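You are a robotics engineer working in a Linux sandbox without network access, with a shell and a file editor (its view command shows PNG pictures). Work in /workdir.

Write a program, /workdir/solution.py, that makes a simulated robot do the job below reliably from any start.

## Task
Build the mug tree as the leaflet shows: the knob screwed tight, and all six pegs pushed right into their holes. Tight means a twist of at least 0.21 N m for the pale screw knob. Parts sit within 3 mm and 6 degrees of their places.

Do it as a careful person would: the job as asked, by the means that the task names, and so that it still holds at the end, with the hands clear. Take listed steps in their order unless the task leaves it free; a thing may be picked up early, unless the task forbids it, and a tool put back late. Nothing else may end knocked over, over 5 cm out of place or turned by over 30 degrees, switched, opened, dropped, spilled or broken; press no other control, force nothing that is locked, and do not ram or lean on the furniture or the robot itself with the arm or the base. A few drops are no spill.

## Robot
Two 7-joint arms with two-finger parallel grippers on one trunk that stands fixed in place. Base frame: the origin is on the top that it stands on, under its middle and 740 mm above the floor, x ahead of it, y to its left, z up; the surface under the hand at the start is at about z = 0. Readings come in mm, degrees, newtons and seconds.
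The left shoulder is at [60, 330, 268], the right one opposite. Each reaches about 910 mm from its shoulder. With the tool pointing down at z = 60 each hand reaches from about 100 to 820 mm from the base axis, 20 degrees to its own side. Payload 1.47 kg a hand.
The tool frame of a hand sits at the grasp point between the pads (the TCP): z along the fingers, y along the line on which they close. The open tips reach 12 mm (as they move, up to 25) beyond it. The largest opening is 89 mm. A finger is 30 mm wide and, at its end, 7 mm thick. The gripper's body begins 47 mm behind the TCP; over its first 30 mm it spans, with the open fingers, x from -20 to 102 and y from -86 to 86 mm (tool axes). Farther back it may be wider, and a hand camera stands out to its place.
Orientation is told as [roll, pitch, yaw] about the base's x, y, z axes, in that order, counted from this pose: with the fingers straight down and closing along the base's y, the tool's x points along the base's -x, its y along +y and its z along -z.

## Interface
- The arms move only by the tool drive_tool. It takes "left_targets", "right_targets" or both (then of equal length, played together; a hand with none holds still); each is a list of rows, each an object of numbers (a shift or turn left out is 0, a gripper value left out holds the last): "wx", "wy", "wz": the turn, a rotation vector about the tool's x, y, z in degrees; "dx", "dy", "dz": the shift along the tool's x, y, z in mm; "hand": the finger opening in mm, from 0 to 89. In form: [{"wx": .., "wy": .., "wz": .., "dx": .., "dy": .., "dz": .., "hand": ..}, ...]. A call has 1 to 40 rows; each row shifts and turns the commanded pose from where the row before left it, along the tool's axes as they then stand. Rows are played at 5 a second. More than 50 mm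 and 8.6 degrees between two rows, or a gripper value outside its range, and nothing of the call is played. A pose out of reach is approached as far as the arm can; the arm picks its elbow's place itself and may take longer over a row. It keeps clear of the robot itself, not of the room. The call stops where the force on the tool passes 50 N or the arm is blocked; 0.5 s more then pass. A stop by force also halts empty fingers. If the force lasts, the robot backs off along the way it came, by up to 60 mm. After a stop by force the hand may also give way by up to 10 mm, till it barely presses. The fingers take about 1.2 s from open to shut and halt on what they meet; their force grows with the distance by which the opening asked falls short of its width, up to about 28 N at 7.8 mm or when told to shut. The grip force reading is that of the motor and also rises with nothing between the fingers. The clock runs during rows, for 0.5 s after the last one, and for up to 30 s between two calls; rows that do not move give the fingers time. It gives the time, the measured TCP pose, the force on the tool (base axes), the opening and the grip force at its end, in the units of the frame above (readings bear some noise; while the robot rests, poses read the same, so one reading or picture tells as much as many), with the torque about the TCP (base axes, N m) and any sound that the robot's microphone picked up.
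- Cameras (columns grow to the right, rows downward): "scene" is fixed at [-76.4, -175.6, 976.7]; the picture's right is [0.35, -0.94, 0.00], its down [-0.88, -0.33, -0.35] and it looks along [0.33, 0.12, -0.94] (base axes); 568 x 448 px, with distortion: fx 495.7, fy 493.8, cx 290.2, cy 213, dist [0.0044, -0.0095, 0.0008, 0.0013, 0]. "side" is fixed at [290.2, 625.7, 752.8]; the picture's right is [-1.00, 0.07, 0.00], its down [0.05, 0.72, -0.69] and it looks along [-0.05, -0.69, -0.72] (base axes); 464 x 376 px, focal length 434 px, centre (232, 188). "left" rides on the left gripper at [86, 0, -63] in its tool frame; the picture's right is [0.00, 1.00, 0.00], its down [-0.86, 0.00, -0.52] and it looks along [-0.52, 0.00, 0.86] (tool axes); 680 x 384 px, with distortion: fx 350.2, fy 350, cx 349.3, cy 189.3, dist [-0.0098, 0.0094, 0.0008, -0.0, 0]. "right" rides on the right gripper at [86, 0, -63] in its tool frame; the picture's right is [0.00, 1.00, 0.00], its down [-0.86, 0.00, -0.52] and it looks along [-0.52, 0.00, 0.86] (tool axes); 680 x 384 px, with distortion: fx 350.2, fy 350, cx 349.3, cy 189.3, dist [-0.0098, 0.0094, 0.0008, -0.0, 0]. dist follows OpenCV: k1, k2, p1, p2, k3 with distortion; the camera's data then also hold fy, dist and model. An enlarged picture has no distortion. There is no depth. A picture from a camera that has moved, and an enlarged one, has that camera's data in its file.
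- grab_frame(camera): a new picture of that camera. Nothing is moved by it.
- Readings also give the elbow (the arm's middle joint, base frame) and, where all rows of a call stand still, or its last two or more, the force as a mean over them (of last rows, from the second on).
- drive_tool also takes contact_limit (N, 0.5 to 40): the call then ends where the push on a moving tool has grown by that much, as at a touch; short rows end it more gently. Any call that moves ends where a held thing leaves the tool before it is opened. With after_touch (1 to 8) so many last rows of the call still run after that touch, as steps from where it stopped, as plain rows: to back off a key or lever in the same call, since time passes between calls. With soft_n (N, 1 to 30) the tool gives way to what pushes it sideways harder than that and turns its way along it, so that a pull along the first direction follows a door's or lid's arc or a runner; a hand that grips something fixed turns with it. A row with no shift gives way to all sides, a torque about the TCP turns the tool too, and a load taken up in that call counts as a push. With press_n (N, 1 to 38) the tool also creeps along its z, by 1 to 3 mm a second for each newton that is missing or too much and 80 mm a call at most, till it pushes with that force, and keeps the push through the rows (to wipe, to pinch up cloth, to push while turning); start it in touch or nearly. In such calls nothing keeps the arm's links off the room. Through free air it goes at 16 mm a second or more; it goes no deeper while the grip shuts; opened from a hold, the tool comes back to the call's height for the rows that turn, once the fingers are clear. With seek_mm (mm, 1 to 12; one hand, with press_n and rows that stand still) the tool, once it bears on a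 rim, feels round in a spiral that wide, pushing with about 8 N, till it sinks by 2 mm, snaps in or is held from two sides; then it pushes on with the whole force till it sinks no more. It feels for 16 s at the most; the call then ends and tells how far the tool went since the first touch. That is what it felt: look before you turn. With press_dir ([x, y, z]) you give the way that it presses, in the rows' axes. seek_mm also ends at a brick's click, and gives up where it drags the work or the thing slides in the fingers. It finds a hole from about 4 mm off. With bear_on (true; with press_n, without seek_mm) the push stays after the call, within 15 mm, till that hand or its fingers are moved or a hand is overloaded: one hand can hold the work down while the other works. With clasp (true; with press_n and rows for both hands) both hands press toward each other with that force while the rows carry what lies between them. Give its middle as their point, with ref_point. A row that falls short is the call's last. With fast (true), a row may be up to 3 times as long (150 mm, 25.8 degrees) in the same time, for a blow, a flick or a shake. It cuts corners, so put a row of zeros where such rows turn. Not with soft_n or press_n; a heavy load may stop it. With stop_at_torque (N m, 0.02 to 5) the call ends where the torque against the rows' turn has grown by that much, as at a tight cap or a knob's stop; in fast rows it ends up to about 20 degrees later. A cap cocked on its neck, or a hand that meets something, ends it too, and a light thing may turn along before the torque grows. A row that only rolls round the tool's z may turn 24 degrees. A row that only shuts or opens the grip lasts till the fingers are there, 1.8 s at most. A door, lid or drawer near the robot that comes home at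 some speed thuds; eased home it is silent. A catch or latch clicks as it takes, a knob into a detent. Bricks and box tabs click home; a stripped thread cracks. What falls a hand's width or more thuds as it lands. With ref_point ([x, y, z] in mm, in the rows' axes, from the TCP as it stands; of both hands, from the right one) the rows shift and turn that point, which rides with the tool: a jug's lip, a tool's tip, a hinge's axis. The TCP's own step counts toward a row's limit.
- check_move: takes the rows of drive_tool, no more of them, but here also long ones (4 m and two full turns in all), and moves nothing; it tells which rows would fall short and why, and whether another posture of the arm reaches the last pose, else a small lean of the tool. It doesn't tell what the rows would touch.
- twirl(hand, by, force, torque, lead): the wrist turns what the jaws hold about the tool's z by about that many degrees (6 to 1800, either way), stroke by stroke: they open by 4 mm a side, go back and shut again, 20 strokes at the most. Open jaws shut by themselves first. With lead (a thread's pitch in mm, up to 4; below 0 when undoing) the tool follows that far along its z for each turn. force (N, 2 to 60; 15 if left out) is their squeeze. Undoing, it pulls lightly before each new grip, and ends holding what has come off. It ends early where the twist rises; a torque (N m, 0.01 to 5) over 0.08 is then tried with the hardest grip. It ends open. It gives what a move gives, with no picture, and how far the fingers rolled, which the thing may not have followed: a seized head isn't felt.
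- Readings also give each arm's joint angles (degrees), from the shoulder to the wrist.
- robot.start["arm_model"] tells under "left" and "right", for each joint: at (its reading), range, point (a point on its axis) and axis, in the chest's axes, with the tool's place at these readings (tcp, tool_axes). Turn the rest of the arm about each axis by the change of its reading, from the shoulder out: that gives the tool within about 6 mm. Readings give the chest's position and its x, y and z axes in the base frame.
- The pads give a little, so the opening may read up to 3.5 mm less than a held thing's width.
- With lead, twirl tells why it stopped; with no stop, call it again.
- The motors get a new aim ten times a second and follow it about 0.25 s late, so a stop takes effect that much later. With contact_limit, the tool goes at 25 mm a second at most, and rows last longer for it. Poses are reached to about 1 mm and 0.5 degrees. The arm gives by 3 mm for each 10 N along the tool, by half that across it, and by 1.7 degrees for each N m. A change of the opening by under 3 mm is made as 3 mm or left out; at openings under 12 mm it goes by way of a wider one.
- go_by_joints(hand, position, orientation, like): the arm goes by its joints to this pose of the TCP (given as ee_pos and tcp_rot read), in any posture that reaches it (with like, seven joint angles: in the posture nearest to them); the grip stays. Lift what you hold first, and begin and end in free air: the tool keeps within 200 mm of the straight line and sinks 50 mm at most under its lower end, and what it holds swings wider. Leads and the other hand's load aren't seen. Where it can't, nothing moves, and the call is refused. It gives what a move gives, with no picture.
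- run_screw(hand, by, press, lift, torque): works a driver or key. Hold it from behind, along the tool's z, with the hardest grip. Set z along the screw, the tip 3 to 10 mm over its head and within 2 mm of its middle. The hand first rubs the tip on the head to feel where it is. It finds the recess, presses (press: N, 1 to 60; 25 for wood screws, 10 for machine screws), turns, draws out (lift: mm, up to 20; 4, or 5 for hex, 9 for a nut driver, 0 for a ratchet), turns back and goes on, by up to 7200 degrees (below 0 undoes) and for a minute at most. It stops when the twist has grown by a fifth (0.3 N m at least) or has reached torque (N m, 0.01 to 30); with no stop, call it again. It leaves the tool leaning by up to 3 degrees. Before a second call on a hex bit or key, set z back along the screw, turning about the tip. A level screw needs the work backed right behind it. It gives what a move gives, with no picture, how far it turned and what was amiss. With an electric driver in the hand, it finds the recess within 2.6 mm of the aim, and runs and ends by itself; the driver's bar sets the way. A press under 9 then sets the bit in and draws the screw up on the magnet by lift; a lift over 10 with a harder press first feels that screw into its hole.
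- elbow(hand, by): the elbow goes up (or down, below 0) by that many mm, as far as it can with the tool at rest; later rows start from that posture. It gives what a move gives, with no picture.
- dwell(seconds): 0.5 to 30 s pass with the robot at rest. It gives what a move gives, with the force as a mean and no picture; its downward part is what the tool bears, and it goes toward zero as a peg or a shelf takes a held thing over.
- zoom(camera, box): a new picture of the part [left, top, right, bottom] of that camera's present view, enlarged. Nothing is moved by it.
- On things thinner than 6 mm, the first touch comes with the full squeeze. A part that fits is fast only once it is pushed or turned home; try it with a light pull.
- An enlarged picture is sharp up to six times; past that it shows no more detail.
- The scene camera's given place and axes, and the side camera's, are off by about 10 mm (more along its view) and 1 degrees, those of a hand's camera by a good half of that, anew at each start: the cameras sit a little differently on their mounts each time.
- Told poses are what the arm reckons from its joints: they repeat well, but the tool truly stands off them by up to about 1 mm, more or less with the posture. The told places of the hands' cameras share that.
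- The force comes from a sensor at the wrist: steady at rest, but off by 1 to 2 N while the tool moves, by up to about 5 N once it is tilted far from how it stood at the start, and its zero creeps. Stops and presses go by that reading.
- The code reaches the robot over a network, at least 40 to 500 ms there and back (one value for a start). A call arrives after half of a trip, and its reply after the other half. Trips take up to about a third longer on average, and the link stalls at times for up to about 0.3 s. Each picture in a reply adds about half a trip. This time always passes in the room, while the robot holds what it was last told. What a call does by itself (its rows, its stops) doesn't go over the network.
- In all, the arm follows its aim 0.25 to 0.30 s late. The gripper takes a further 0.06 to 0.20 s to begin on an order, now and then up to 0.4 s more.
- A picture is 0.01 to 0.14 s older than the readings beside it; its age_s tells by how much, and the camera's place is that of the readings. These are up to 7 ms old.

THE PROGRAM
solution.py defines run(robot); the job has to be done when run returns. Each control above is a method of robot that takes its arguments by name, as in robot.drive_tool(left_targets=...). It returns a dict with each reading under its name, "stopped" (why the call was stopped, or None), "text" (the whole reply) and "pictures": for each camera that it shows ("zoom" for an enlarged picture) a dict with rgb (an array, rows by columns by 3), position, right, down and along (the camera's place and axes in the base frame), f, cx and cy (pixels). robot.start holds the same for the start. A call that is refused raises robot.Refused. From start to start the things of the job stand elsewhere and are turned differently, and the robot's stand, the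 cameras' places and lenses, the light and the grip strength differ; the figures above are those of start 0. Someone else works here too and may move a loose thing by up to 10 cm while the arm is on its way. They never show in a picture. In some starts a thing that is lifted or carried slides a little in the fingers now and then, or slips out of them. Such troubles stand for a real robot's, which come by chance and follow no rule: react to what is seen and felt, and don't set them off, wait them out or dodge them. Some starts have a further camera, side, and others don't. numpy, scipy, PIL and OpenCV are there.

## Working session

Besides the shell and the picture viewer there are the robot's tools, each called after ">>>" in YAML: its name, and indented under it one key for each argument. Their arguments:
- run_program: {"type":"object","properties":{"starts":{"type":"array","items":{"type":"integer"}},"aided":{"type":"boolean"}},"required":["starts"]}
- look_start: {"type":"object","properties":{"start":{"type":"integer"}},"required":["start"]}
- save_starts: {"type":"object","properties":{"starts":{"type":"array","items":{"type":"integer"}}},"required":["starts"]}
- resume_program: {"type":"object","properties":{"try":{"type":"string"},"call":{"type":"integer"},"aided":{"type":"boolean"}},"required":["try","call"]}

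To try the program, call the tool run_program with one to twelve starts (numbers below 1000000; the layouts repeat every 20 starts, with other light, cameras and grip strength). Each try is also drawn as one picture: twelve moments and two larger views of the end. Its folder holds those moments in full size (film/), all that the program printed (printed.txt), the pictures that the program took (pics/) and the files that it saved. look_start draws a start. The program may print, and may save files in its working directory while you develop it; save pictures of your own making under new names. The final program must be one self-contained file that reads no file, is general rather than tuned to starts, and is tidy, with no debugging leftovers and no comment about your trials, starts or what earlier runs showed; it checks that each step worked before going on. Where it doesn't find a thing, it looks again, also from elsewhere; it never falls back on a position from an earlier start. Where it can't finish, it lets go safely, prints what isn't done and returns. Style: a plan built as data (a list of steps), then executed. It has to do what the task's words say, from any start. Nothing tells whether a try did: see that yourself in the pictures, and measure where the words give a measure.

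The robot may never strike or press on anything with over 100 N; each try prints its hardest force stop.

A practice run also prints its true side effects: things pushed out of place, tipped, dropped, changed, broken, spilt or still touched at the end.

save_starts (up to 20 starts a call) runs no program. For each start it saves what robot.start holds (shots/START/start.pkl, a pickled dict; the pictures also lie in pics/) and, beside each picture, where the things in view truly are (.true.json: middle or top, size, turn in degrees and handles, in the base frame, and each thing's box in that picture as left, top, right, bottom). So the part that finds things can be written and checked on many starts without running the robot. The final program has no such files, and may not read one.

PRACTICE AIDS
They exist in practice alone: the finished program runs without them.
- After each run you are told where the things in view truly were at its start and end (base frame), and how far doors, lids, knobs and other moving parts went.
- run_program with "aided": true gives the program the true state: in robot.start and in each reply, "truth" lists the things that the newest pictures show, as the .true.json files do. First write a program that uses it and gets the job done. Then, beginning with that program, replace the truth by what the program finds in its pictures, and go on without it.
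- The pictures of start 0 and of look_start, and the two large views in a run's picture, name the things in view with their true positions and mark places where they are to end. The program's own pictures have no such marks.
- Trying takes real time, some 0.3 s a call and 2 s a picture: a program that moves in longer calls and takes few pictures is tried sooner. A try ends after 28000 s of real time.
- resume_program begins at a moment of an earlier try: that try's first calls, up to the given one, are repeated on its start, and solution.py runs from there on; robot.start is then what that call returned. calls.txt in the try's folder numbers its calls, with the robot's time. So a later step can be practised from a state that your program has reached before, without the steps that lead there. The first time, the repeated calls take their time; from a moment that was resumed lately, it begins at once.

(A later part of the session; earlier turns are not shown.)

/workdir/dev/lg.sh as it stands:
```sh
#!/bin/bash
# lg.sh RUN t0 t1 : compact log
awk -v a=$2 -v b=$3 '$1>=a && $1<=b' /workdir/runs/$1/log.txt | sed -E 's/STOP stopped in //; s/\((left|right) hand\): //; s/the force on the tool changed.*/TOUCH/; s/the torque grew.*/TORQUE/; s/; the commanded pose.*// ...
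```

```bash
cd /workdir; J=1 T=1 W=260 dev/lg.sh 020_start41 0 200
```

```text
 0.0 ===== find the parts
 4.0 r views_from_above>park>travel n13 p[319.7 -430. 410.1] F[0.2 -0.7 -0.4] tw-0.00 o88.8 J[36 -47 -30 117 -22 104 -81] 
 5.7 r views_from_above>park>straighten n0 {'position': [319.7, -430.0, 410.1], 'orientation': [0.2, 0.2, -90.2], 'like': [-0.93, -36.8, -12.06, 118.17, -7.26, 97.95, -101.63]} p[319.5 -430.1 409.6] F[-0.2 -0.4 -0.3] tw0.00 o88.8 J[0 -37 -13 118 -8 98 -101] 
 11.2 l survey>views_from_above>travel n23 p[399.6 230.2 410.] F[-0.1 0. -0.3] tw-0.00 o19.6 J[21 -35 -3 122 -3 77 4] 
 11.2 PIC 1 left survey>views_from_above>look [('foot',354,-30,141,1,0)]
 14.4 l survey>views_from_above>travel n11 p[309.7 129.4 410.3] F[0. -0.4 -0.1] tw0.01 o54.7 J[48 -36 -12 122 5 85 -52] 
 14.4 PIC 2 left survey>views_from_above>look [('foot',354,-30,141,1,0)]
 17.1 l survey>views_from_above>travel n7 p[309.7 349.7 410.] F[0.3 -0.3 0.] tw0.01 o88.8 J[39 -50 -30 121 -8 100 -74] 
 17.1 PIC 3 left survey>views_from_above>look [('foot',354,-30,141,1,0)]
 17.1 MOUNT [2.5 3. 3.8] [0.1 0.2 -0.3] 0.83
 19.5 l views_from_above>park>travel n4 p[319.4 429.7 410.2] F[0.2 0.1 -0.1] tw0.02 o88.8 J[37 -47 -30 117 -23 104 -81] 
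 21.1 l views_from_above>park>straighten n0 {'position': [319.4, 429.7, 410.2], 'orientation': [-0.1, -0.1, 90.0], 'like': [-0.83, -36.76, -12.09, 118.15, -7.27, 97.93, -101.6]} p[319.2 429.3 410.7] F[0.2 0.3 0.] tw0.02 o88.8 J[0 -37 -12 118 -8 98 -101] 
 24.2 r survey>views_from_above>travel n11 p[400.5 -230.3 410.8] F[0.3 0.1 -0.3] tw0.00 o20.0 J[-11 -37 18 122 13 79 -11] 
 24.2 PIC 4 right survey>views_from_above>look [('foot',354,-30,141,1,0)]
 27.4 r survey>views_from_above>travel n11 p[311. -129.4 411.2] F[0.3 -0.1 -0.2] tw-0.01 o55.2 J[15 -36 9 121 19 89 -67] 
 27.4 PIC 5 right survey>views_from_above>look [('foot',354,-30,141,1,0)]
 30.1 r survey>views_from_above>travel n7 p[310. -350.1 410.6] F[-0.1 -0.3 0.] tw-0.00 o88.8 J[8 -41 -15 121 5 100 -93] 
 30.1 PIC 6 right survey>views_from_above>look [('foot',354,-30,141,1,0)]
 30.1 MOUNT [2. 3.1 4.5] [0.5 0.1 0.] 0.81
 30.1 fit#0 place_foot>find_foot>settle v[1, 2, 3, 4, 5, 6] ['foot'] d[1.2 2.5 0.] r[0. 0. 0.] -> [352.2 -29.5 0.] yaw0.0 ag0.66 n306
 30.1 STOCK foot [352.2 -29.5] [('peg', 346, -325, 56, 0), ('peg', 375, -287, 56, 0), ('peg', 413, -316, 56, 0), ('peg', 404, -250, 56, 0), ('peg', 384, -355, 56, 0), ('spacer', 450, 297, 26, 0), ('peg', 442, -279, 56, 0), ('collar', 319, 93, 10, 0), ('hub', 3
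 30.1 ===== lower hub onto the rod
 35.9 r grasp_options>park>travel n4 p[319.6 -430.1 410.8] F[-0.5 -0.3 -0.4] tw0.00 o88.8 J[6 -38 -16 118 -10 98 -98] 
 40.8 l take>go>travel n11 p[433.5 161.7 113.] F[0.4 1.1 -0.6] tw0.00 o81.6 J[11 26 21 105 -16 86 -6] 
 40.8 PIC 7 left fetch>take>look [('foot',354,-30,141,1,0)]
 40.8 fit#1 inspect>confirm>settle v[7] ['hub'] d[-2.4 0.4 0.] r[0. 0. 0.] -> [388.7 204.9 0.] yaw-33.0 ag0.97 n126
 42.3 l take>steer n3 p[417.6 177.1 86.5] F[0.3 1. -0.2] tw-0.00 o81.6 J[10 24 21 112 -16 81 -6] 
 45.1 l take>steer n3 c5 p[396.3 197.1 43.2] F[0.2 1.4 -0.6] tw0.00 o81.6 J[9 25 20 119 -18 73 -5] 
 46.1 l take>steer n2 c5 p[393. 201.7 34.3] F[0.4 1. -0.3] tw-0.00 o81.6 J[9 26 19 120 -18 72 -5] 
 46.1 PIC 8 left fetch>take>look [('foot',354,-30,141,1,0)]
 46.1 fit#2 take>confirm>settle v[8] ['hub'] d[0.8 -0.6 0.] r[0. 0. 0.] -> [389.5 204.3 0.] yaw-21.0 ag0.98 n82
 48.5 l fetch>take>set_fingers n1 p[393. 201.3 34.6] F[0.3 0.8 -0.1] tw0.02 o57.5 J[9 25 19 120 -18 72 -5] 
 50.1 l fetch>take n5 p[392.4 201.4 64.7] F[0.3 1.1 -1.] tw-0.00 o57.5 J[8 22 20 120 -16 75 -6] 
 51.4 l fetch>take n3 p[392.5 201.3 124.9] F[0.1 1.1 -1.5] tw-0.00 o57.5 J[8 15 21 118 -14 83 -9] 
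 55.3 l thread>go>travel n14 p[312.4 -38.4 341.4] F[0.1 1.3 -0.8] tw0.01 o57.5 J[39 28 37 66 -24 125 -14] 
 55.3 PIC 9 left stack>thread>look [('foot',354,-30,141,1,0),('hub',312,-34,307,-61,0)]
 57.0 l stack>thread n4 p[392.3 -29.1 340.4] F[0. 1.4 -1.1] tw0.01 o57.5 J[40 37 32 51 -33 129 -25] 
 57.0 PIC 10 left stack>thread>look [('foot',354,-30,141,1,0),('hub',392,-25,306,-61,0)]
 57.0 fit#3 stack>thread>measure_load v[9, 10] ['hub'] d[1.6 -0.1 2.3] r[-0. -0. 0.] -> [17.8 -0.2 33.2] yaw-28.2 ag0.52 n98
 57.0 fit#4 stack>thread>measure_load v[9, 10] ['hub'] d[1.6 -0. 4.9] r[0. 4.5 -0.] -> [19.3 -0.2 34.7] yaw-29.7 ag0.48 n130
 57.0 fit#5 stack>thread>measure_holes v[10] ['hub'] d[0.2 0.1 0.2] r[0.3 -0. 0.4] -> [18. -0.2 33.4] yaw46.5 ag0.50 n64
 57.0 fit#6 stack>thread>measure_holes v[10] ['hub'] d[-0. -0.1 -0.1] r[-0.3 0. -0.4] -> [17.7 -0.3 33.1] yaw41.4 ag0.50 n66
 57.0 fit#7 stack>thread>measure_holes v[10] ['hub'] d[-0. 0.1 -0.3] r[0.2 -0. 0.3] -> [17.7 -0.1 32.9] yaw38.1 ag0.46 n69
 57.0 fit#8 stack>thread>measure_tree v[9, 10] ['rod'] d[1.6 0.5 0.3] r[0. 0. 0.] -> [353.8 -29. 0.3] yaw0.0 ag0.95 n203
 60.1 l thread>steer n10 p[358.6 -29.7 341.1] F[0.4 0.6 -1.] tw-0.01 o57.5 J[24 31 29 61 6 121 36] 
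 61.0 l thread>steer n1 p[358.1 -30.9 329.9] F[0. 0.7 -0.9] tw-0.00 o57.5 J[24 30 29 64 6 118 35] 
 61.9 l thread>steer n1 p[358.1 -31. 322.1] F[0. 0.1 -0.7] tw-0.02 o57.5 J[24 30 29 65 5 118 35] 
 63.5 l thread>sink n5 c8 p[357.8 -31. 308.6] F[0.4 0.1 -1.] tw-0.02 o57.5 J[23 30 28 68 5 115 34] 
 71.1 l thread>sink n20 c8 p[358.5 -31.1 157.] F[0. 0.9 0.5] tw-0.00 o57.5 J[23 33 26 89 3 93 29] row 18 TOUCH
 72.2 l thread>sink n3 c8 p[358.4 -31. 156.9] F[0.1 0.7 0.] tw0.01 o57.5 J[23 32 26 89 3 93 29] row 2 TOUCH
 73.1 l stack>thread n1 p[358.6 -29.8 157.6] F[0.3 -0.4 1.5] tw0.28 o57.5 J[22 32 26 90 3 92 28] 
 74.3 l thread>sink n3 c8 p[358.5 -30. 156.6] F[0.2 -0.2 -1.6] tw0.01 o57.5 J[22 31 27 90 4 91 28] row 2 TOUCH
 75.1 l stack>thread n1 p[359.3 -32.2 157.1] F[0.4 0.4 -0.1] tw-0.33 o57.5 J[24 34 26 87 3 94 30] 
 76.3 l thread>sink n3 c8 p[360.2 -31.6 154.6] F[0.5 0.4 -0.2] tw-0.03 o57.5 J[24 34 26 86 2 95 31] row 2 TOUCH
 77.6 l stack>thread n3 p[359. -28.5 156.] F[1.2 0.7 1.3] tw0.34 o57.5 J[21 30 27 92 4 89 27] 
 78.8 l thread>sink n3 c8 p[359.2 -29.6 154.5] F[1.4 -1. -1.6] tw0.00 o58.0 J[21 30 27 93 5 89 26] row 2 TOUCH
 80.1 l stack>thread n3 p[360. -33.1 155.2] F[0.7 0.4 0.7] tw-0.37 o57.5 J[25 36 25 84 2 96 31] 
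 81.2 l thread>sink n3 c8 p[359.9 -32.3 153.7] F[1.3 2.3 -1.5] tw-0.02 o58.0 J[25 36 25 84 2 97 32] row 2 TOUCH
 86.1 l stack>thread n21 p[358.9 -34.6 343.9] F[0.5 0.5 -1.1] tw-0.02 o58.0 J[29 37 26 51 4 128 39] 
 86.1 !!!!! Trouble the hub binds on the rod
 87.9 l thread>go>travel n4 p[344. -71. 343.5] F[0.5 0.5 -1.2] tw-0.01 o58.0 J[32 37 27 50 6 124 41] 
 87.9 PIC 11 left stack>thread>look [('foot',354,-31,141,-1,0),('hub',340,-70,315,4,3)]
 89.7 l stack>thread n4 p[369.9 5.3 344.] F[0.1 0.4 -1.1] tw-0.00 o58.0 J[22 27 26 66 6 121 31] 
 89.7 PIC 12 left stack>thread>look [('foot',354,-31,141,-1,0),('hub',366,7,315,4,3)]
 89.7 fit#9 stack>thread>measure_load v[11, 12] ['hub'] d[1.7 0.5 2.3] r[-0.1 -0. 0.1] -> [19.7 0.4 35.7] yaw46.6 ag0.54 n160
 89.7 fit#10 stack>thread>measure_load v[11, 12] ['hub'] d[5. 0.4 6.6] r[-0.3 0.9 0.2] -> [23.3 0.4 39.9] yaw47.0 ag0.54 n170
 89.7 fit#11 stack>thread>measure_holes v[12] ['hub'] d[-0.1 0.3 0.1] r[-0.3 0. -0.5] -> [19.5 0.8 35.8] yaw6.4 ag0.50 n106
 89.7 fit#12 stack>thread>measure_holes v[12] ['hub'] d[-0.2 0.3 0.1] r[-0.8 0. -1.2] -> [19.5 0.7 35.8] yaw0.5 ag0.50 n105
 89.7 fit#13 stack>thread>measure_holes v[12] ['hub'] d[-0.2 0.3 0.] r[0.5 -0. 0.7] -> [19.5 0.7 35.8] yaw-1.6 ag0.52 n104
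 89.7 fit#14 stack>thread>measure_tree v[11, 12] ['rod'] d[-0.1 -1.2 0.9] r[0. 0. 0.] -> [353.7 -30.2 0.9] yaw0.0 ag0.97 n194
 92.3 l thread>steer n7 p[358.2 -35.6 343.5] F[0.3 1.3 -0.6] tw-0.00 o58.0 J[40 41 31 43 -20 135 -1] 
 93.2 l thread>steer n1 p[357.2 -34. 331.5] F[1.2 1.5 -0.8] tw0.03 o58.0 J[38 38 32 50 -19 131 0] 
 94.0 l thread>steer n1 p[356.7 -33.6 325.5] F[2.2 1.3 -1.5] tw0.03 o58.0 J[36 37 32 54 -18 129 0] 
 95.6 l thread>sink n5 c8 p[357. -33.9 323.4] F[0.8 1.2 -0.8] tw0.00 o58.0 J[36 36 32 54 -18 128 0] row 5 TOUCH
 96.4 l stack>thread n1 p[356.9 -34.1 331.3] F[1.6 0.3 -0.9] tw0.01 o58.0 J[37 38 32 51 -18 130 0] 
 97.3 l thread>steer n1 p[354.3 -33.3 326.] F[1.8 0.5 -0.3] tw0.05 o58.0 J[37 37 32 54 -18 129 0] 
 98.8 l thread>sink n5 c8 p[355.5 -33.8 320.2] F[1.3 0.4 -1.3] tw0.03 o57.5 J[36 36 32 55 -18 128 1] row 4 TOUCH
 99.6 l stack>thread n1 p[354.6 -33.8 329.8] F[1.5 0.4 -0.6] tw0.01 o57.5 J[37 37 32 53 -18 129 0] 
 100.5 l thread>steer n1 p[357.8 -33.7 324.2] F[-0.9 0.2 -1.] tw-0.02 o57.5 J[37 38 31 52 -18 130 0] 
 102.0 l thread>sink n5 c8 p[357.3 -34.9 321.] F[-1.2 0.8 0.3] tw0.00 o57.5 J[37 38 31 52 -18 129 0] row 4 TOUCH
 102.9 l stack>thread n1 p[357.1 -34.5 328.8] F[-0.5 0. -1.] tw-0.04 o57.5 J[38 38 31 50 -18 131 0] 
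 103.7 l thread>steer n1 p[356.8 -34.5 325.8] F[-0.7 0.8 -1.7] tw-0.02 o57.5 J[37 37 31 52 -18 129 0] 
 105.5 l thread>sink n5 c8 p[356.1 -35.3 316.4] F[-0.6 0.6 -2.8] tw0.01 o57.5 J[37 37 31 55 -18 127 1] row 5 TOUCH
 106.8 l thread>sink n20 c8 p[356.5 -35.6 316.7] F[-1.2 1.3 -0.9] tw-0.02 o57.5 J[37 37 31 55 -18 128 0] row 2 TOUCH
 114.7 l thread>sink n20 c8 p[357.7 -36. 150.7] F[-0.4 0.8 0.5] tw0.01 o57.5 J[32 38 30 82 -18 100 3] row 19 TOUCH
 115.5 l stack>thread n1 p[357.1 -35.6 151.1] F[2.2 1.5 0.8] tw-0.15 o57.5 J[32 36 30 84 -18 98 4] 
 116.7 l thread>sink n2 c8 p[357. -35.4 150.9] F[0.5 1.8 0.3] tw-0.13 o57.5 J[32 36 30 84 -18 98 4] row 2 TOUCH
 117.6 l stack>thread n1 p[358.6 -36.3 151.4] F[-1. 1.9 1.1] tw0.29 o57.5 J[32 39 29 80 -18 102 3] 
 118.8 l thread>sink n2 c8 p[358.1 -36.9 150.] F[0. 1.2 -0.7] tw-0.01 o57.5 J[33 39 29 80 -18 102 2] row 2 TOUCH
 120.3 l stack>release>set_fingers n1 p[359.2 -36. 150.9] F[0.3 1.3 -0.4] tw-0.00 o82.0 J[32 40 29 79 -17 103 2] 
 122.0 l stack n6 p[396.8 -102.4 168.1] F[0.2 1.5 -0.3] tw0.01 o82.0 J[50 69 23 21 -23 128 -4] ['left hand out of reach, approached as far as the arm can: row 5 (row 5: the arm is stretched; short by 22.0 mm and 0.0 degrees)']
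 122.0 PIC 13 left stack>look [('foot',355,-32,141,0,0),('hub',355,-32,123,-39,0)]
 122.0 fit#15 stack v[13] ['hub'] d[1.1 -0.8 0.8] r[0. 0. 0.] -> [354.8 -31. 98.8] yaw-60.0 ag1.00 n128
 122.0 fit#16 stack>measure_hub v[13] ['hub'] d[1.1 -0.8 0.8] r[0. 0. 0.] -> [354.8 -31. 98.8] yaw-60.0 ag0.97 n133
 122.0 fit#17 stack>measure_hub>measure_holes v[13] ['hub'] d[-0.1 0.1 0.] r[0. 0. -1.7] -> [354.8 -30.9 98.8] yaw-44.7 ag0.93 n150
 122.0 fit#18 stack>measure_hub>measure_holes v[13] ['hub'] d[0. -0. -0.] r[0. 0. 0.5] -> [354.8 -31. 98.8] yaw-38.5 ag0.96 n151
 122.0 fit#19 stack>measure_hub>measure_holes v[13] ['hub'] d[-0. -0. -0.] r[0. 0. -3.2] -> [354.8 -31. 98.8] yaw-38.2 ag0.96 n151
 122.0 ===== long spacer onto the rod
 122.0 !!!!! NoWay the spacer is out of reach
 122.0 !!!!! NoWay the spacer is out of reach
 122.0 !!!!! NoWay the spacer is out of reach
 122.0 !!!!! NoWay the spacer is out of reach
 122.0 !!!!! NoWay the spacer is out of reach
 122.0 !!!!! NoWay the spacer is out of reach
 122.0 !!!!! NoWay the spacer is out of reach
 122.0 !!!!! NoWay the spacer is out of reach
 122.0 ===== hands clear
```

```bash
cd /workdir && T=1 W=230 dev/lg.sh 020_start53 30 260 | grep -v "fit#.*measure_holes"
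```

```text
 32.1 r survey>views_from_above>travel n7 p[309.6 -350.4 410.7] F[0.7 0.4 -0.5] tw-0.00 o88.5 
 32.1 PIC 6 right survey>views_from_above>look [('foot',300,174,141,-98,0),('mallet',180,-449,120,45,0)]
 32.1 MOUNT [-0.9 1.1 -4.7] [0. -0.3 0.7] 0.88
 32.1 fit#0 place_foot>find_foot>settle v[1, 2, 3, 4, 5, 6] ['foot'] d[-2.3 -1.5 0.] r[0. 0. 0.] -> [299.7 176.5 0.] yaw0.0 ag0.74 n302
 32.1 fit#1 place_foot>find_foot>settle v[1, 2, 3, 4, 5, 6] ['foot'] d[-3. -6.8 0.] r[0. 0. 0.] -> [691. -416.8 0.] yaw0.0 ag0.22 n167
 32.1 fit#2 place_foot>find_foot>settle v[1, 2, 3, 4, 5, 6] ['foot'] d[-1.8 7. 0.] r[0. 0. 0.] -> [412.2 -613. 0.] yaw0.0 ag0.27 n207
 32.1 STOCK foot [299.7 176.5] [('peg', 186, -31, 56, 0), ('peg', 150, -120, 56, 0), ('peg', 195, -138, 56, 0), ('hub', 603, 271, 25, -29), ('peg', 168, -75, 56, 0), ('spacer', 563, 197, 26, 0), ('peg', 231, -49, 56, 0), ('peg', 2
 32.1 ===== lower hub onto the rod
 38.7 r grasp_options>park>travel n4 p[319.7 -429.6 410.] F[0.2 -0.3 -0.6] tw0.00 o88.5 
 44.2 l take>go>travel n14 p[462.1 322. 113.3] F[0.2 0.1 0.1] tw0.01 o81.9 
 44.2 PIC 7 left fetch>take>look [('foot',300,174,141,-98,0),('mallet',180,-449,120,45,0)]
 44.2 fit#3 inspect>confirm>settle v[7] ['hub'] d[2.7 -1.4 0.] r[0. 0. 0.] -> [521.6 336.2 0.] yaw15.0 ag0.98 n127
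 46.1 l take>steer n3 p[483.3 325.5 85.7] F[0.1 0.1 0.] tw0.02 o81.9 
 48.9 l take>steer n3 c5 p[510.3 333.3 42.8] F[0.3 0. 0.1] tw0.01 o81.9 
 50.3 l take>steer n3 c5 p[517.1 335. 36.2] F[0.2 -0.1 -0.2] tw0.01 o81.9 
 50.3 PIC 8 left fetch>take>look [('foot',300,174,141,-98,0),('mallet',180,-449,120,45,0)]
 50.3 fit#4 take>confirm>settle v[8] ['hub'] d[-0.6 0.3 0.] r[0. 0. 0.] -> [521. 336.5 0.] yaw15.0 ag0.82 n74
 52.9 l fetch>take>set_fingers n1 p[516.7 334.9 36.1] F[0.1 -0.2 0.2] tw0.01 o57.9 
 54.7 l fetch>take n5 p[516.6 335.3 66.6] F[0.3 0.1 -1.] tw0.01 o57.9 
 56.2 l fetch>take n3 p[516.4 334.9 126.2] F[0.3 0.4 -1.] tw0.01 o57.9 
 59.5 l thread>go>travel n22 p[465.8 258.1 334.1] F[-0.1 -0.1 -0.3] tw-0.00 o27.9 row 10 the held thing left the tool
 61.2 l thread>go>travel n0 {'seconds': 1.0} p[465.8 258.1 334.1] F[0.1 -0.2 -0.1] tw-0.00 o0.0 
 61.2 r thread>go>travel n0 {'seconds': 1.0} p[320.1 -429.4 410.5] F[0.1 -0.2 -0.3] tw0.00 o88.5 
 61.2 !!!!! Lost the hub slipped out of the fingers
 66.0 l survey>views_from_above>travel n18 p[399.9 230.7 409.3] F[0.1 0. -0.1] tw-0.00 o20.1 
 66.0 PIC 9 left survey>views_from_above>look [('foot',300,174,141,-98,0),('mallet',180,-449,120,45,0)]
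 69.7 l survey>views_from_above>travel n11 p[310.2 130. 409.8] F[-0.1 0.2 -0.1] tw-0.00 o54.9 
 69.7 PIC 10 left survey>views_from_above>look [('foot',300,174,141,-98,0),('mallet',180,-449,120,45,0)]
 72.7 l survey>views_from_above>travel n7 p[309.5 350.5 410.1] F[0.2 -0.2 0.1] tw-0.00 o88.8 
 72.7 PIC 11 left survey>views_from_above>look [('foot',300,174,141,-98,0),('mallet',180,-449,120,45,0)]
 75.0 l views_from_above>park>travel n4 p[319.4 430.1 409.6] F[0.1 -0.3 0.1] tw-0.01 o88.8 
 78.4 r survey>views_from_above>travel n11 p[400. -229.8 410.6] F[0.1 0.1 0.] tw0.00 o19.5 
 78.4 PIC 12 right survey>views_from_above>look [('foot',300,174,141,-98,0)]
 82.1 r survey>views_from_above>travel n11 p[310.5 -129.6 410.6] F[0.3 -0.3 -0.2] tw-0.00 o54.3 
 82.1 PIC 13 right survey>views_from_above>look [('foot',300,174,141,-98,0)]
 84.9 r survey>views_from_above>travel n7 p[309.7 -349.5 410.9] F[0.5 -0.6 -0.2] tw-0.01 o88.5 
 84.9 PIC 14 right survey>views_from_above>look [('foot',300,174,141,-98,0),('mallet',180,-449,120,45,0)]
 84.9 fit#5 place_foot>find_foot>settle v[9, 10, 11, 12, 13, 14] ['foot'] d[-4.2 -2.7 0.] r[0. 0. 0.] -> [297.8 175.3 0.] yaw0.0 ag0.61 n302
 84.9 fit#6 place_foot>find_foot>settle v[9, 10, 11, 12, 13, 14] ['foot'] d[-2. -5.6 0.] r[0. 0. 0.] -> [692. -415.6 0.] yaw0.0 ag0.22 n158
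 84.9 fit#7 place_foot>find_foot>settle v[9, 10, 11, 12, 13, 14] ['foot'] d[-0.7 7. 0.] r[0. 0. 0.] -> [574.3 -466. 0.] yaw0.0 ag0.16 n177
 84.9 STOCK foot [297.8 175.3] [('peg', 195, -138, 56, 0), ('peg', 186, -31, 56, 0), ('peg', 150, -120, 56, 0), ('peg', 168, -76, 56, 0), ('hub', 604, 272, 25, -29), ('peg', 214, -94, 56, 0), ('peg', 231, -50, 56, 0), ('spacer', 5
 96.3 r grasp_options>park>travel n4 p[319.8 -429.4 410.8] F[0. 0.2 -0.2] tw0.00 o88.5 
 102.9 l take>go>travel n19 p[645.5 314.5 112.7] F[-0.3 -0.1 -0.2] tw0.02 o81.9 
 102.9 PIC 15 left fetch>take>look [('foot',300,174,141,-98,0),('mallet',180,-449,120,45,0)]
 102.9 fit#8 inspect>confirm>settle v[15] ['hub'] d[-1.9 -4.1 0.] r[0. 0. 0.] -> [601.9 267.7 0.] yaw-28.5 ag1.00 n127
 104.8 l take>steer n3 p[630.6 296.4 86.5] F[0.1 0. 0.3] tw0.01 o81.9 
 107.7 l take>steer n3 c5 p[609.9 274.3 43.4] F[-0.1 -0.1 0.2] tw0.01 o81.9 
 108.9 l take>steer n2 c5 p[605.1 271.9 35.8] F[0.2 0. 0.2] tw0.01 o81.9 
 108.9 PIC 16 left fetch>take>look [('foot',300,174,141,-98,0),('mallet',180,-449,120,45,0)]
 108.9 fit#9 take>confirm>settle v[16] ['hub'] d[-0.3 -1.1 0.] r[0. 0. 0.] -> [601.6 266.5 0.] yaw-28.5 ag0.81 n74
 111.7 l fetch>take>set_fingers n1 p[605.1 272. 35.] F[-0.1 0.1 0.5] tw0.02 o57.9 
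 113.5 l fetch>take n5 p[605.3 272.1 65.3] F[0.2 -0.1 -0.8] tw-0.00 o57.9 
 114.9 l fetch>take n3 p[605.1 271.8 124.9] F[0.1 0.1 -1.1] tw0.01 o57.9 
 118.6 l thread>go>travel n11 p[324.5 145.7 341.1] F[0.2 -0.1 -0.7] tw0.01 o57.9 
 118.6 PIC 17 left stack>thread>look [('foot',300,174,141,-98,0),('hub',322,144,331,80,0),('mallet',180,-449,120,45,0)]
 120.6 l stack>thread n4 p[280.5 212. 340.8] F[-0.1 -0.2 -0.6] tw0.01 o57.9 
 120.6 PIC 18 left stack>thread>look [('foot',300,174,141,-98,0),('hub',278,210,331,79,0),('mallet',180,-449,120,45,0)]
 120.6 fit#10 stack>thread>measure_load v[17, 18] ['hub'] d[1.1 -0.1 -1.3] r[0. -0. -0.] -> [15.9 -0.1 31.] yaw76.5 ag1.00 n94
 120.6 fit#11 stack>thread>measure_load v[17, 18] ['hub'] d[1.5 -0.1 -2.4] r[0.1 -1.2 -0.1] -> [15.9 -0.1 30.2] yaw76.3 ag1.00 n94
 120.6 fit#12 stack>thread>measure_tree v[17, 18] ['rod'] d[2. -1.4 0.7] r[0. 0. 0.] -> [299.8 173.8 0.7] yaw0.0 ag0.88 n225
 122.5 l thread>steer n3 p[304.1 176.6 337.4] F[-0.2 -0.1 -0.9] tw0.00 o57.9 
 123.6 l thread>steer n1 p[303.6 176.8 327.2] F[-0.1 -0.1 -0.4] tw0.01 o57.9 
 124.6 l thread>steer n1 p[303.8 176.9 319.8] F[0. -0.2 -0.5] tw0.01 o57.9 
 126.3 l thread>sink n5 c8 p[303.3 175.9 313.2] F[-0.1 0.2 -0.8] tw0.01 o57.9 row 5 TOUCH
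 127.3 l stack>thread n1 p[304.2 176.4 321.2] F[0. 0.1 -0.9] tw0.01 o57.9 
 128.3 l thread>steer n1 p[302. 175.5 320.] F[0.2 -0.2 -0.6] tw0.01 o57.9 
 130.1 l thread>sink n5 c8 p[302.3 175.9 306.] F[1.2 0.6 0.1] tw0.01 o57.9 
 138.3 l thread>sink n20 c8 p[301.4 175.4 132.9] F[0.2 0.1 0.7] tw0.02 o57.9 row 20 TOUCH
 139.7 l stack>release>set_fingers n1 p[301.4 175.4 132.8] F[0. -0.1 0.2] tw0.01 o81.9 
 141.7 l stack n6 p[389.3 233.6 157.6] F[-0.1 -0.2 0.] tw0.00 o81.9 
 141.7 PIC 19 left stack>look [('foot',299,173,141,-98,0),('hub',299,173,123,79,0),('mallet',180,-449,120,45,0)]
 141.7 fit#13 stack v[19] ['hub'] d[-1.9 -0.4 1.4] r[0. 0. 0.] -> [297.8 173.4 99.4] yaw-40.1 ag0.99 n124
 141.7 fit#14 stack>measure_hub v[19] ['hub'] d[-1.9 -0.4 1.4] r[0. 0. 0.] -> [297.9 173.4 99.4] yaw-40.1 ag0.99 n130
 141.7 ===== long spacer onto the rod
 145.3 l grasp_options>park>travel n9 p[321. 430.1 411.2] F[0. 0.2 0.] tw-0.00 o81.9 
 150.0 l take>go>travel n12 p[594.2 248.7 114.5] F[0.1 -0.1 0.] tw0.00 o60.0 
 150.0 PIC 20 left fetch>take>look [('foot',299,173,141,-98,0),('hub',299,173,123,79,0),('mallet',180,-449,120,45,0)]
 150.0 fit#18 inspect>confirm>settle v[20] ['spacer'] d[-1.2 -5.6 0.] r[0. 0. 0.] -> [561.6 191.6 0.] yaw0.0 ag0.99 n165
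 152.0 l take>steer n3 p[582.3 228.6 88.8] F[-0.2 -0.1 -0.1] tw0.01 o60.0 
 154.9 l take>steer n3 c5 p[567.4 202.1 45.8] F[0. -0.1 0.3] tw0.01 o60.0 
 156.1 l take>steer n2 c5 p[564.8 198.1 37.3] F[-0.2 -0.1 0.2] tw0.01 o60.0 
 156.1 PIC 21 left fetch>take>look [('foot',299,173,141,-98,0),('hub',299,173,123,79,0),('mallet',180,-449,120,45,0)]
 156.1 fit#19 take>confirm>settle v[21] ['spacer'] d[-0.1 0.5 0.] r[0. 0. 0.] -> [561.5 192. 0.] yaw0.0 ag0.79 n98
 158.2 l fetch>take>set_fingers n1 p[564.8 198.4 37.3] F[-0.4 0.1 0.3] tw0.01 o35.1 
 159.9 l fetch>take n5 p[564.9 198.2 67.2] F[-0.1 -0.1 -0.3] tw0.00 o35.1 
 161.3 l fetch>take n3 p[564.7 197.8 127.3] F[0. -0.3 -0.2] tw0.01 o35.1 
 164.7 l thread>go>travel n10 p[330.3 147.1 342.8] F[-0.2 0. -0.1] tw0.01 o35.1 
 164.7 PIC 22 left stack>thread>look [('foot',299,173,141,-98,0),('hub',299,173,123,79,0),('spacer',327,144,331,-34,0),('mallet',180,-449,120,45,0)]
 166.6 l stack>thread n4 p[279.9 208.8 343.1] F[0.3 -0.3 -0.1] tw0.01 o35.1 
 166.6 PIC 23 left stack>thread>look [('foot',299,173,141,-98,0),('hub',299,173,123,79,0),('spacer',276,206,332,-34,0),('mallet',180,-449,120,45,0)]
 166.6 fit#20 stack>thread>measure_load v[22, 23] ['spacer'] d[0.9 -0. -1.1] r[0. -0. -0.] -> [16.4 -0. 33.5] yaw64.5 ag0.93 n126
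 166.6 fit#21 stack>thread>measure_load v[22, 23] ['spacer'] d[1. -0. -1.4] r[0. -0.7 -0.] -> [16.3 -0. 33.5] yaw64.3 ag0.89 n130
 166.6 fit#22 stack>thread>measure_tree v[22, 23] ['rod', 'hub'] d[-1.6 -1.2 0.5] r[0. 0. 0.] -> [298.2 172.7 0.5] yaw0.0 ag0.89 n228
 168.7 l thread>steer n3 p[303. 175.6 340.1] F[-0.3 0.1 -0.1] tw0.01 o35.1 
 169.6 l thread>steer n1 p[302.5 177.1 328.7] F[-0.1 -0.2 0.] tw0.01 o35.1 
 170.6 l thread>steer n1 p[302.1 175.7 321.6] F[-0.1 -0.1 -0.1] tw0.02 o35.1 
 172.4 l thread>sink n5 c8 p[302.5 176.4 308.] F[0. 0.1 0.1] tw0.01 o35.1 
 178.5 l thread>sink n15 c8 p[302.7 176.1 185.1] F[-0.1 0.1 1.2] tw0.02 o35.1 row 15 TOUCH
 180.1 l stack>release>set_fingers n1 p[302.7 176.1 185.] F[0. -0.3 0.3] tw0.02 o60.3 
 182.1 l stack n6 p[383.1 244.6 209.9] F[-0.3 -0.2 0.3] tw0.01 o60.3 
 182.1 PIC 24 left stack>look [('foot',299,173,141,-98,0),('hub',299,173,123,79,0),('spacer',299,173,174,-34,0),('mallet',180,-449,120,45,0)]
 182.1 fit#23 stack v[24] ['spacer'] d[0. 0. 1.1] r[0. 0. 0.] -> [298.2 172.7 149.1] yaw-19.8 ag0.99 n153
 182.1 ===== upper hub onto the rod, its holes between the lower ones
 185.5 l grasp_options>park>travel n8 p[320.7 429.9 410.8] F[0.2 -0.1 0.3] tw-0.01 o60.3 
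 189.2 l take>go>travel n9 p[260.7 451.9 113.7] F[0. -0.1 0.5] tw0.01 o82.5 
 189.2 PIC 25 left fetch>take>look [('foot',299,173,141,-98,0),('hub',299,173,123,79,0),('spacer',299,173,174,-34,0),('mallet',180,-449,120,45,0)]
 189.2 fit#24 inspect>confirm>settle v[25] ['hub'] d[-3. -6.4 0.] r[0. 0. 0.] -> [206.4 414.5 0.] yaw-55.5 ag0.88 n127
 191.1 l take>steer n3 p[242.1 434.1 85.9] F[0.1 -0.1 0.3] tw0.01 o82.5 
 194.0 l take>steer n3 c5 p[216. 420.3 43.5] F[-0.1 0. 0.2] tw0.01 o82.5 
 195.4 l take>steer n3 c5 p[210.4 417.3 35.7] F[0.2 0. 0.3] tw0.02 o82.5 
 195.4 PIC 26 left fetch>take>look [('foot',299,173,141,-98,0),('hub',299,173,123,79,0),('spacer',299,173,174,-34,0),('mallet',180,-449,120,45,0)]
 195.4 fit#25 take>confirm>settle v[26] ['hub'] d[2.4 1.1 0.] r[0. 0. 0.] -> [208.8 415.6 0.] yaw-55.5 ag0.64 n72
 198.2 l fetch>take>set_fingers n1 p[210.7 417.4 35.8] F[0.1 0. 0.6] tw0.01 o57.9 
 200.0 l fetch>take n5 p[210.8 417.5 65.5] F[-0.1 0. -0.6] tw0.00 o57.9 
 201.4 l fetch>take n3 p[210.1 416.7 125.] F[-0.1 0.1 -0.8] tw0.00 o57.9 
 205.8 l thread>go>travel n16 p[289.3 133.1 342.2] F[-0.1 0.1 -0.6] tw-0.01 o57.9 
 205.8 PIC 27 left stack>thread>look [('foot',299,173,141,-98,0),('hub',289,133,331,70,180),('hub',299,173,123,79,0),('spacer',299,173,174,-34,0),('mallet',180,-449,120,45,0)]
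 207.7 l stack>thread n4 p[312. 210.5 341.8] F[-0.2 0. -0.5] tw-0.00 o57.9 
 207.7 PIC 28 left stack>thread>look [('foot',299,173,141,-98,0),('hub',312,210,331,70,180),('hub',299,173,123,79,0),('spacer',299,173,174,-34,0),('mallet',180,-449,120,45,0)]
 207.7 fit#26 stack>thread>measure_load v[27, 28] ['hub'] d[-0. -0.1 -0.3] r[-0. 0. 0.] -> [18.5 -0.1 30.5] yaw86.0 ag0.62 n98
 207.7 fit#27 stack>thread>measure_load v[27, 28] ['hub'] d[-0.7 0.1 -3.5] r[-0.1 -9.8 0.] -> [14.1 0.1 29.4] yaw85.6 ag0.89 n82
 207.7 fit#28 stack>thread>measure_tree v[27, 28] ['rod', 'spacer'] d[-0.9 1.3 0.1] r[0. 0. 0.] -> [297.2 174. 0.1] yaw0.0 ag0.91 n261
 209.8 l thread>steer n3 p[296.5 172.9 336.] F[0. 0.1 -0.5] tw-0.00 o57.9 
 210.8 l thread>steer n1 p[297.7 175. 324.6] F[-0.1 0. -0.2] tw-0.00 o57.9 
 211.7 l thread>steer n1 p[296.4 174.3 317.3] F[-0.2 -0.1 0.] tw-0.00 o57.9 
 213.1 l thread>sink n5 c8 p[296.5 174.4 317.3] F[-0.2 0.2 0.4] tw-0.00 o57.6 row 3 TOUCH
 214.1 l stack>thread n1 p[296.6 174.3 324.9] F[-0.1 0. -0.9] tw-0.01 o57.6 
 215.1 l thread>steer n1 p[295.6 174.4 318.3] F[0. 0.1 -0.4] tw-0.01 o57.6 
 216.8 l thread>sink n5 c8 p[295.3 173.9 311.4] F[-2.1 1. 0.7] tw-0.00 o57.6 row 5 TOUCH
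 217.8 l stack>thread n1 p[296.2 174.6 319.5] F[0.1 -0.1 -0.7] tw-0.01 o57.6 
 218.8 l thread>steer n1 p[298.6 173.7 317.7] F[-0.1 0. -0.6] tw-0.00 o57.6 
 220.1 l thread>sink n5 c8 p[298.6 173.6 317.2] F[-0.2 0.1 0.2] tw-0.00 o57.6 row 3 TOUCH
 221.1 l stack>thread n1 p[298.2 173.6 325.6] F[-0.3 -0.1 -0.6] tw-0.01 o57.6 
 222.1 l thread>steer n1 p[296.5 172.3 317.7] F[-0.1 0. -0.5] tw0.00 o57.6 
 223.5 l thread>sink n5 c8 p[296.6 172.4 317.4] F[-0.3 0. 0.6] tw-0.00 o57.6 row 3 TOUCH
 224.5 l stack>thread n1 p[296.3 172.6 325.3] F[-0.2 0.1 -0.7] tw-0.01 o57.6 
 225.4 l thread>steer n1 p[298.1 175.4 317.4] F[-0.1 -0.1 -0.2] tw0.00 o57.6 
 226.8 l thread>sink n5 c8 p[298.2 175.2 317.3] F[-0.3 0. 0.4] tw-0.00 o57.6 row 3 TOUCH
 227.8 l stack>thread n1 p[297.6 175.3 325.6] F[-0.1 0. -0.6] tw-0.01 o57.6 
 228.8 l stack>thread n1 p[297.8 175.5 344.2] F[0. -0.3 -1.] tw-0.00 o57.6 
 228.8 !!!!! Trouble the hub misses the rod
 230.7 l thread>go>travel n4 p[285.3 135.9 338.4] F[0.2 0.2 -0.4] tw-0.01 o57.6 
 230.7 PIC 29 left stack>thread>look [('foot',299,173,141,-98,0),('hub',287,136,328,70,172),('hub',299,173,123,79,0),('spacer',299,173,174,-34,0),('mallet',180,-449,120,45,0)]
 232.7 l stack>thread n4 p[308. 213. 338.2] F[-0.1 0. -0.4] tw-0.01 o57.6 
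 232.7 PIC 30 left stack>thread>look [('foot',299,173,141,-98,0),('hub',309,212,328,70,172),('hub',299,173,123,79,0),('spacer',299,173,174,-34,0),('mallet',180,-449,120,45,0)]
 232.7 fit#29 stack>thread>measure_load v[29, 30] ['hub'] d[0.3 -0.1 0.] r[0. -0. -0.] -> [14.4 0. 29.4] yaw85.6 ag0.88 n82
 232.7 fit#30 stack>thread>measure_load v[29, 30] ['hub'] d[2.2 -0.1 -4.4] r[-0. -4.7 0.] -> [14.5 0. 25.8] yaw85.4 ag1.00 n78
 232.7 fit#31 stack>thread>measure_tree v[29, 30] ['rod', 'spacer'] d[0.2 -0.3 -0.] r[0. 0. 0.] -> [297.5 173.7 -0.] yaw0.0 ag0.92 n350
 234.7 l thread>steer n3 p[292.5 174.5 332.3] F[0. 0.2 -0.6] tw-0.00 o57.6 
 235.6 l thread>steer n1 p[293.8 175.1 321.7] F[-0.2 0. -0.4] tw-0.01 o57.6 
 236.6 l thread>steer n1 p[292.6 174.9 314.6] F[-2.4 -0.2 1.2] tw-0.02 o57.6 
 238.1 l thread>sink n5 c8 p[292.2 174.9 311.4] F[-2.3 0.6 0.7] tw-0.01 o57.6 row 4 TOUCH
 239.2 l stack>thread n1 p[293.3 175.2 319.3] F[-0.1 -0.1 -0.6] tw-0.00 o57.6 
 240.2 l thread>steer n1 p[291.6 175. 314.8] F[-0.1 0. -0.6] tw-0.00 o57.6 
 241.8 l thread>sink n5 c8 p[291.9 175.7 311.2] F[-0.2 0.5 0.8] tw-0.01 o57.6 row 4 TOUCH
 242.8 l stack>thread n1 p[291. 175. 318.7] F[-0.5 0.1 -0.9] tw-0.01 o57.6 
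 243.8 l thread>steer n1 p[294.6 174.3 315.8] F[-3.1 0.5 2.6] tw-0.02 o57.6 
 245.3 l thread>sink n6 c8 p[294.4 174.2 311.8] F[-2. 1.1 0.9] tw-0.00 o57.6 row 4 TOUCH
 246.3 l stack>thread n1 p[295.4 174.9 320.2] F[-0.3 0.3 -0.8] tw-0.01 o57.6 
 247.3 l thread>steer n1 p[291.7 173.5 314.9] F[-1.4 1.7 2.3] tw0.03 o57.6 
 248.7 l thread>sink n5 c8 p[292.5 174.2 311.2] F[-0.9 2.3 0.8] tw0.01 o57.6 row 3 TOUCH
 249.7 l stack>thread n1 p[293. 172.8 319.] F[0. 0.1 -0.6] tw-0.01 o57.6 
 250.7 l thread>steer n1 p[292.6 176.7 314.4] F[-0.3 -0.3 -0.3] tw-0.02 o57.6 
 252.2 l thread>sink n5 c8 p[292.6 175.6 310.9] F[-1.1 -1.8 0.6] tw-0.06 o57.6 row 4 TOUCH
 253.2 l stack>thread n1 p[293.2 177. 319.1] F[-0.2 0.1 -0.6] tw-0.01 o57.6 
 254.2 l stack>thread n1 p[292.9 177.1 338.9] F[-0.1 0.3 -0.6] tw-0.01 o57.6 
 254.2 !!!!! Trouble the hub misses the rod
 256.1 l thread>go>travel n4 p[282.3 136.6 335.1] F[0. 0.1 -0.6] tw-0.01 o57.6 
 256.1 PIC 31 left stack>thread>look [('foot',300,173,141,-98,0),('hub',285,136,325,70,168),('hub',300,173,123,79,0),('spacer',300,173,174,-34,0),('mallet',180,-449,120,45,0)]
 258.1 l stack>thread n4 p[304.6 214.9 335.3] F[0. -0.1 -0.5] tw0.00 o57.6 
 258.1 PIC 32 left stack>thread>look [('foot',300,173,141,-98,0),('hub',307,214,325,70,168),('hub',300,173,123,79,0),('spacer',300,173,174,-34,0),('mallet',180,-449,120,45,0)]
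 258.1 fit#32 stack>thread>measure_load v[31, 32] ['hub'] d[-0. 0. 0.] r[-0. -0. 0.] -> [14.4 0.1 25.8] yaw85.5 ag1.00 n78
 258.1 fit#33 stack>thread>measure_load v[31, 32] ['hub'] d[0.2 -0.1 -0.7] r[0. -1.6 -0.] -> [14. -0. 25.3] yaw85.4 ag1.00 n74
 258.1 fit#34 stack>thread>measure_tree v[31, 32] ['rod', 'spacer'] d[0.3 -0.1 -0.2] r[0. 0. 0.] -> [297.7 173.6 -0.2] yaw0.0 ag0.92 n400
```

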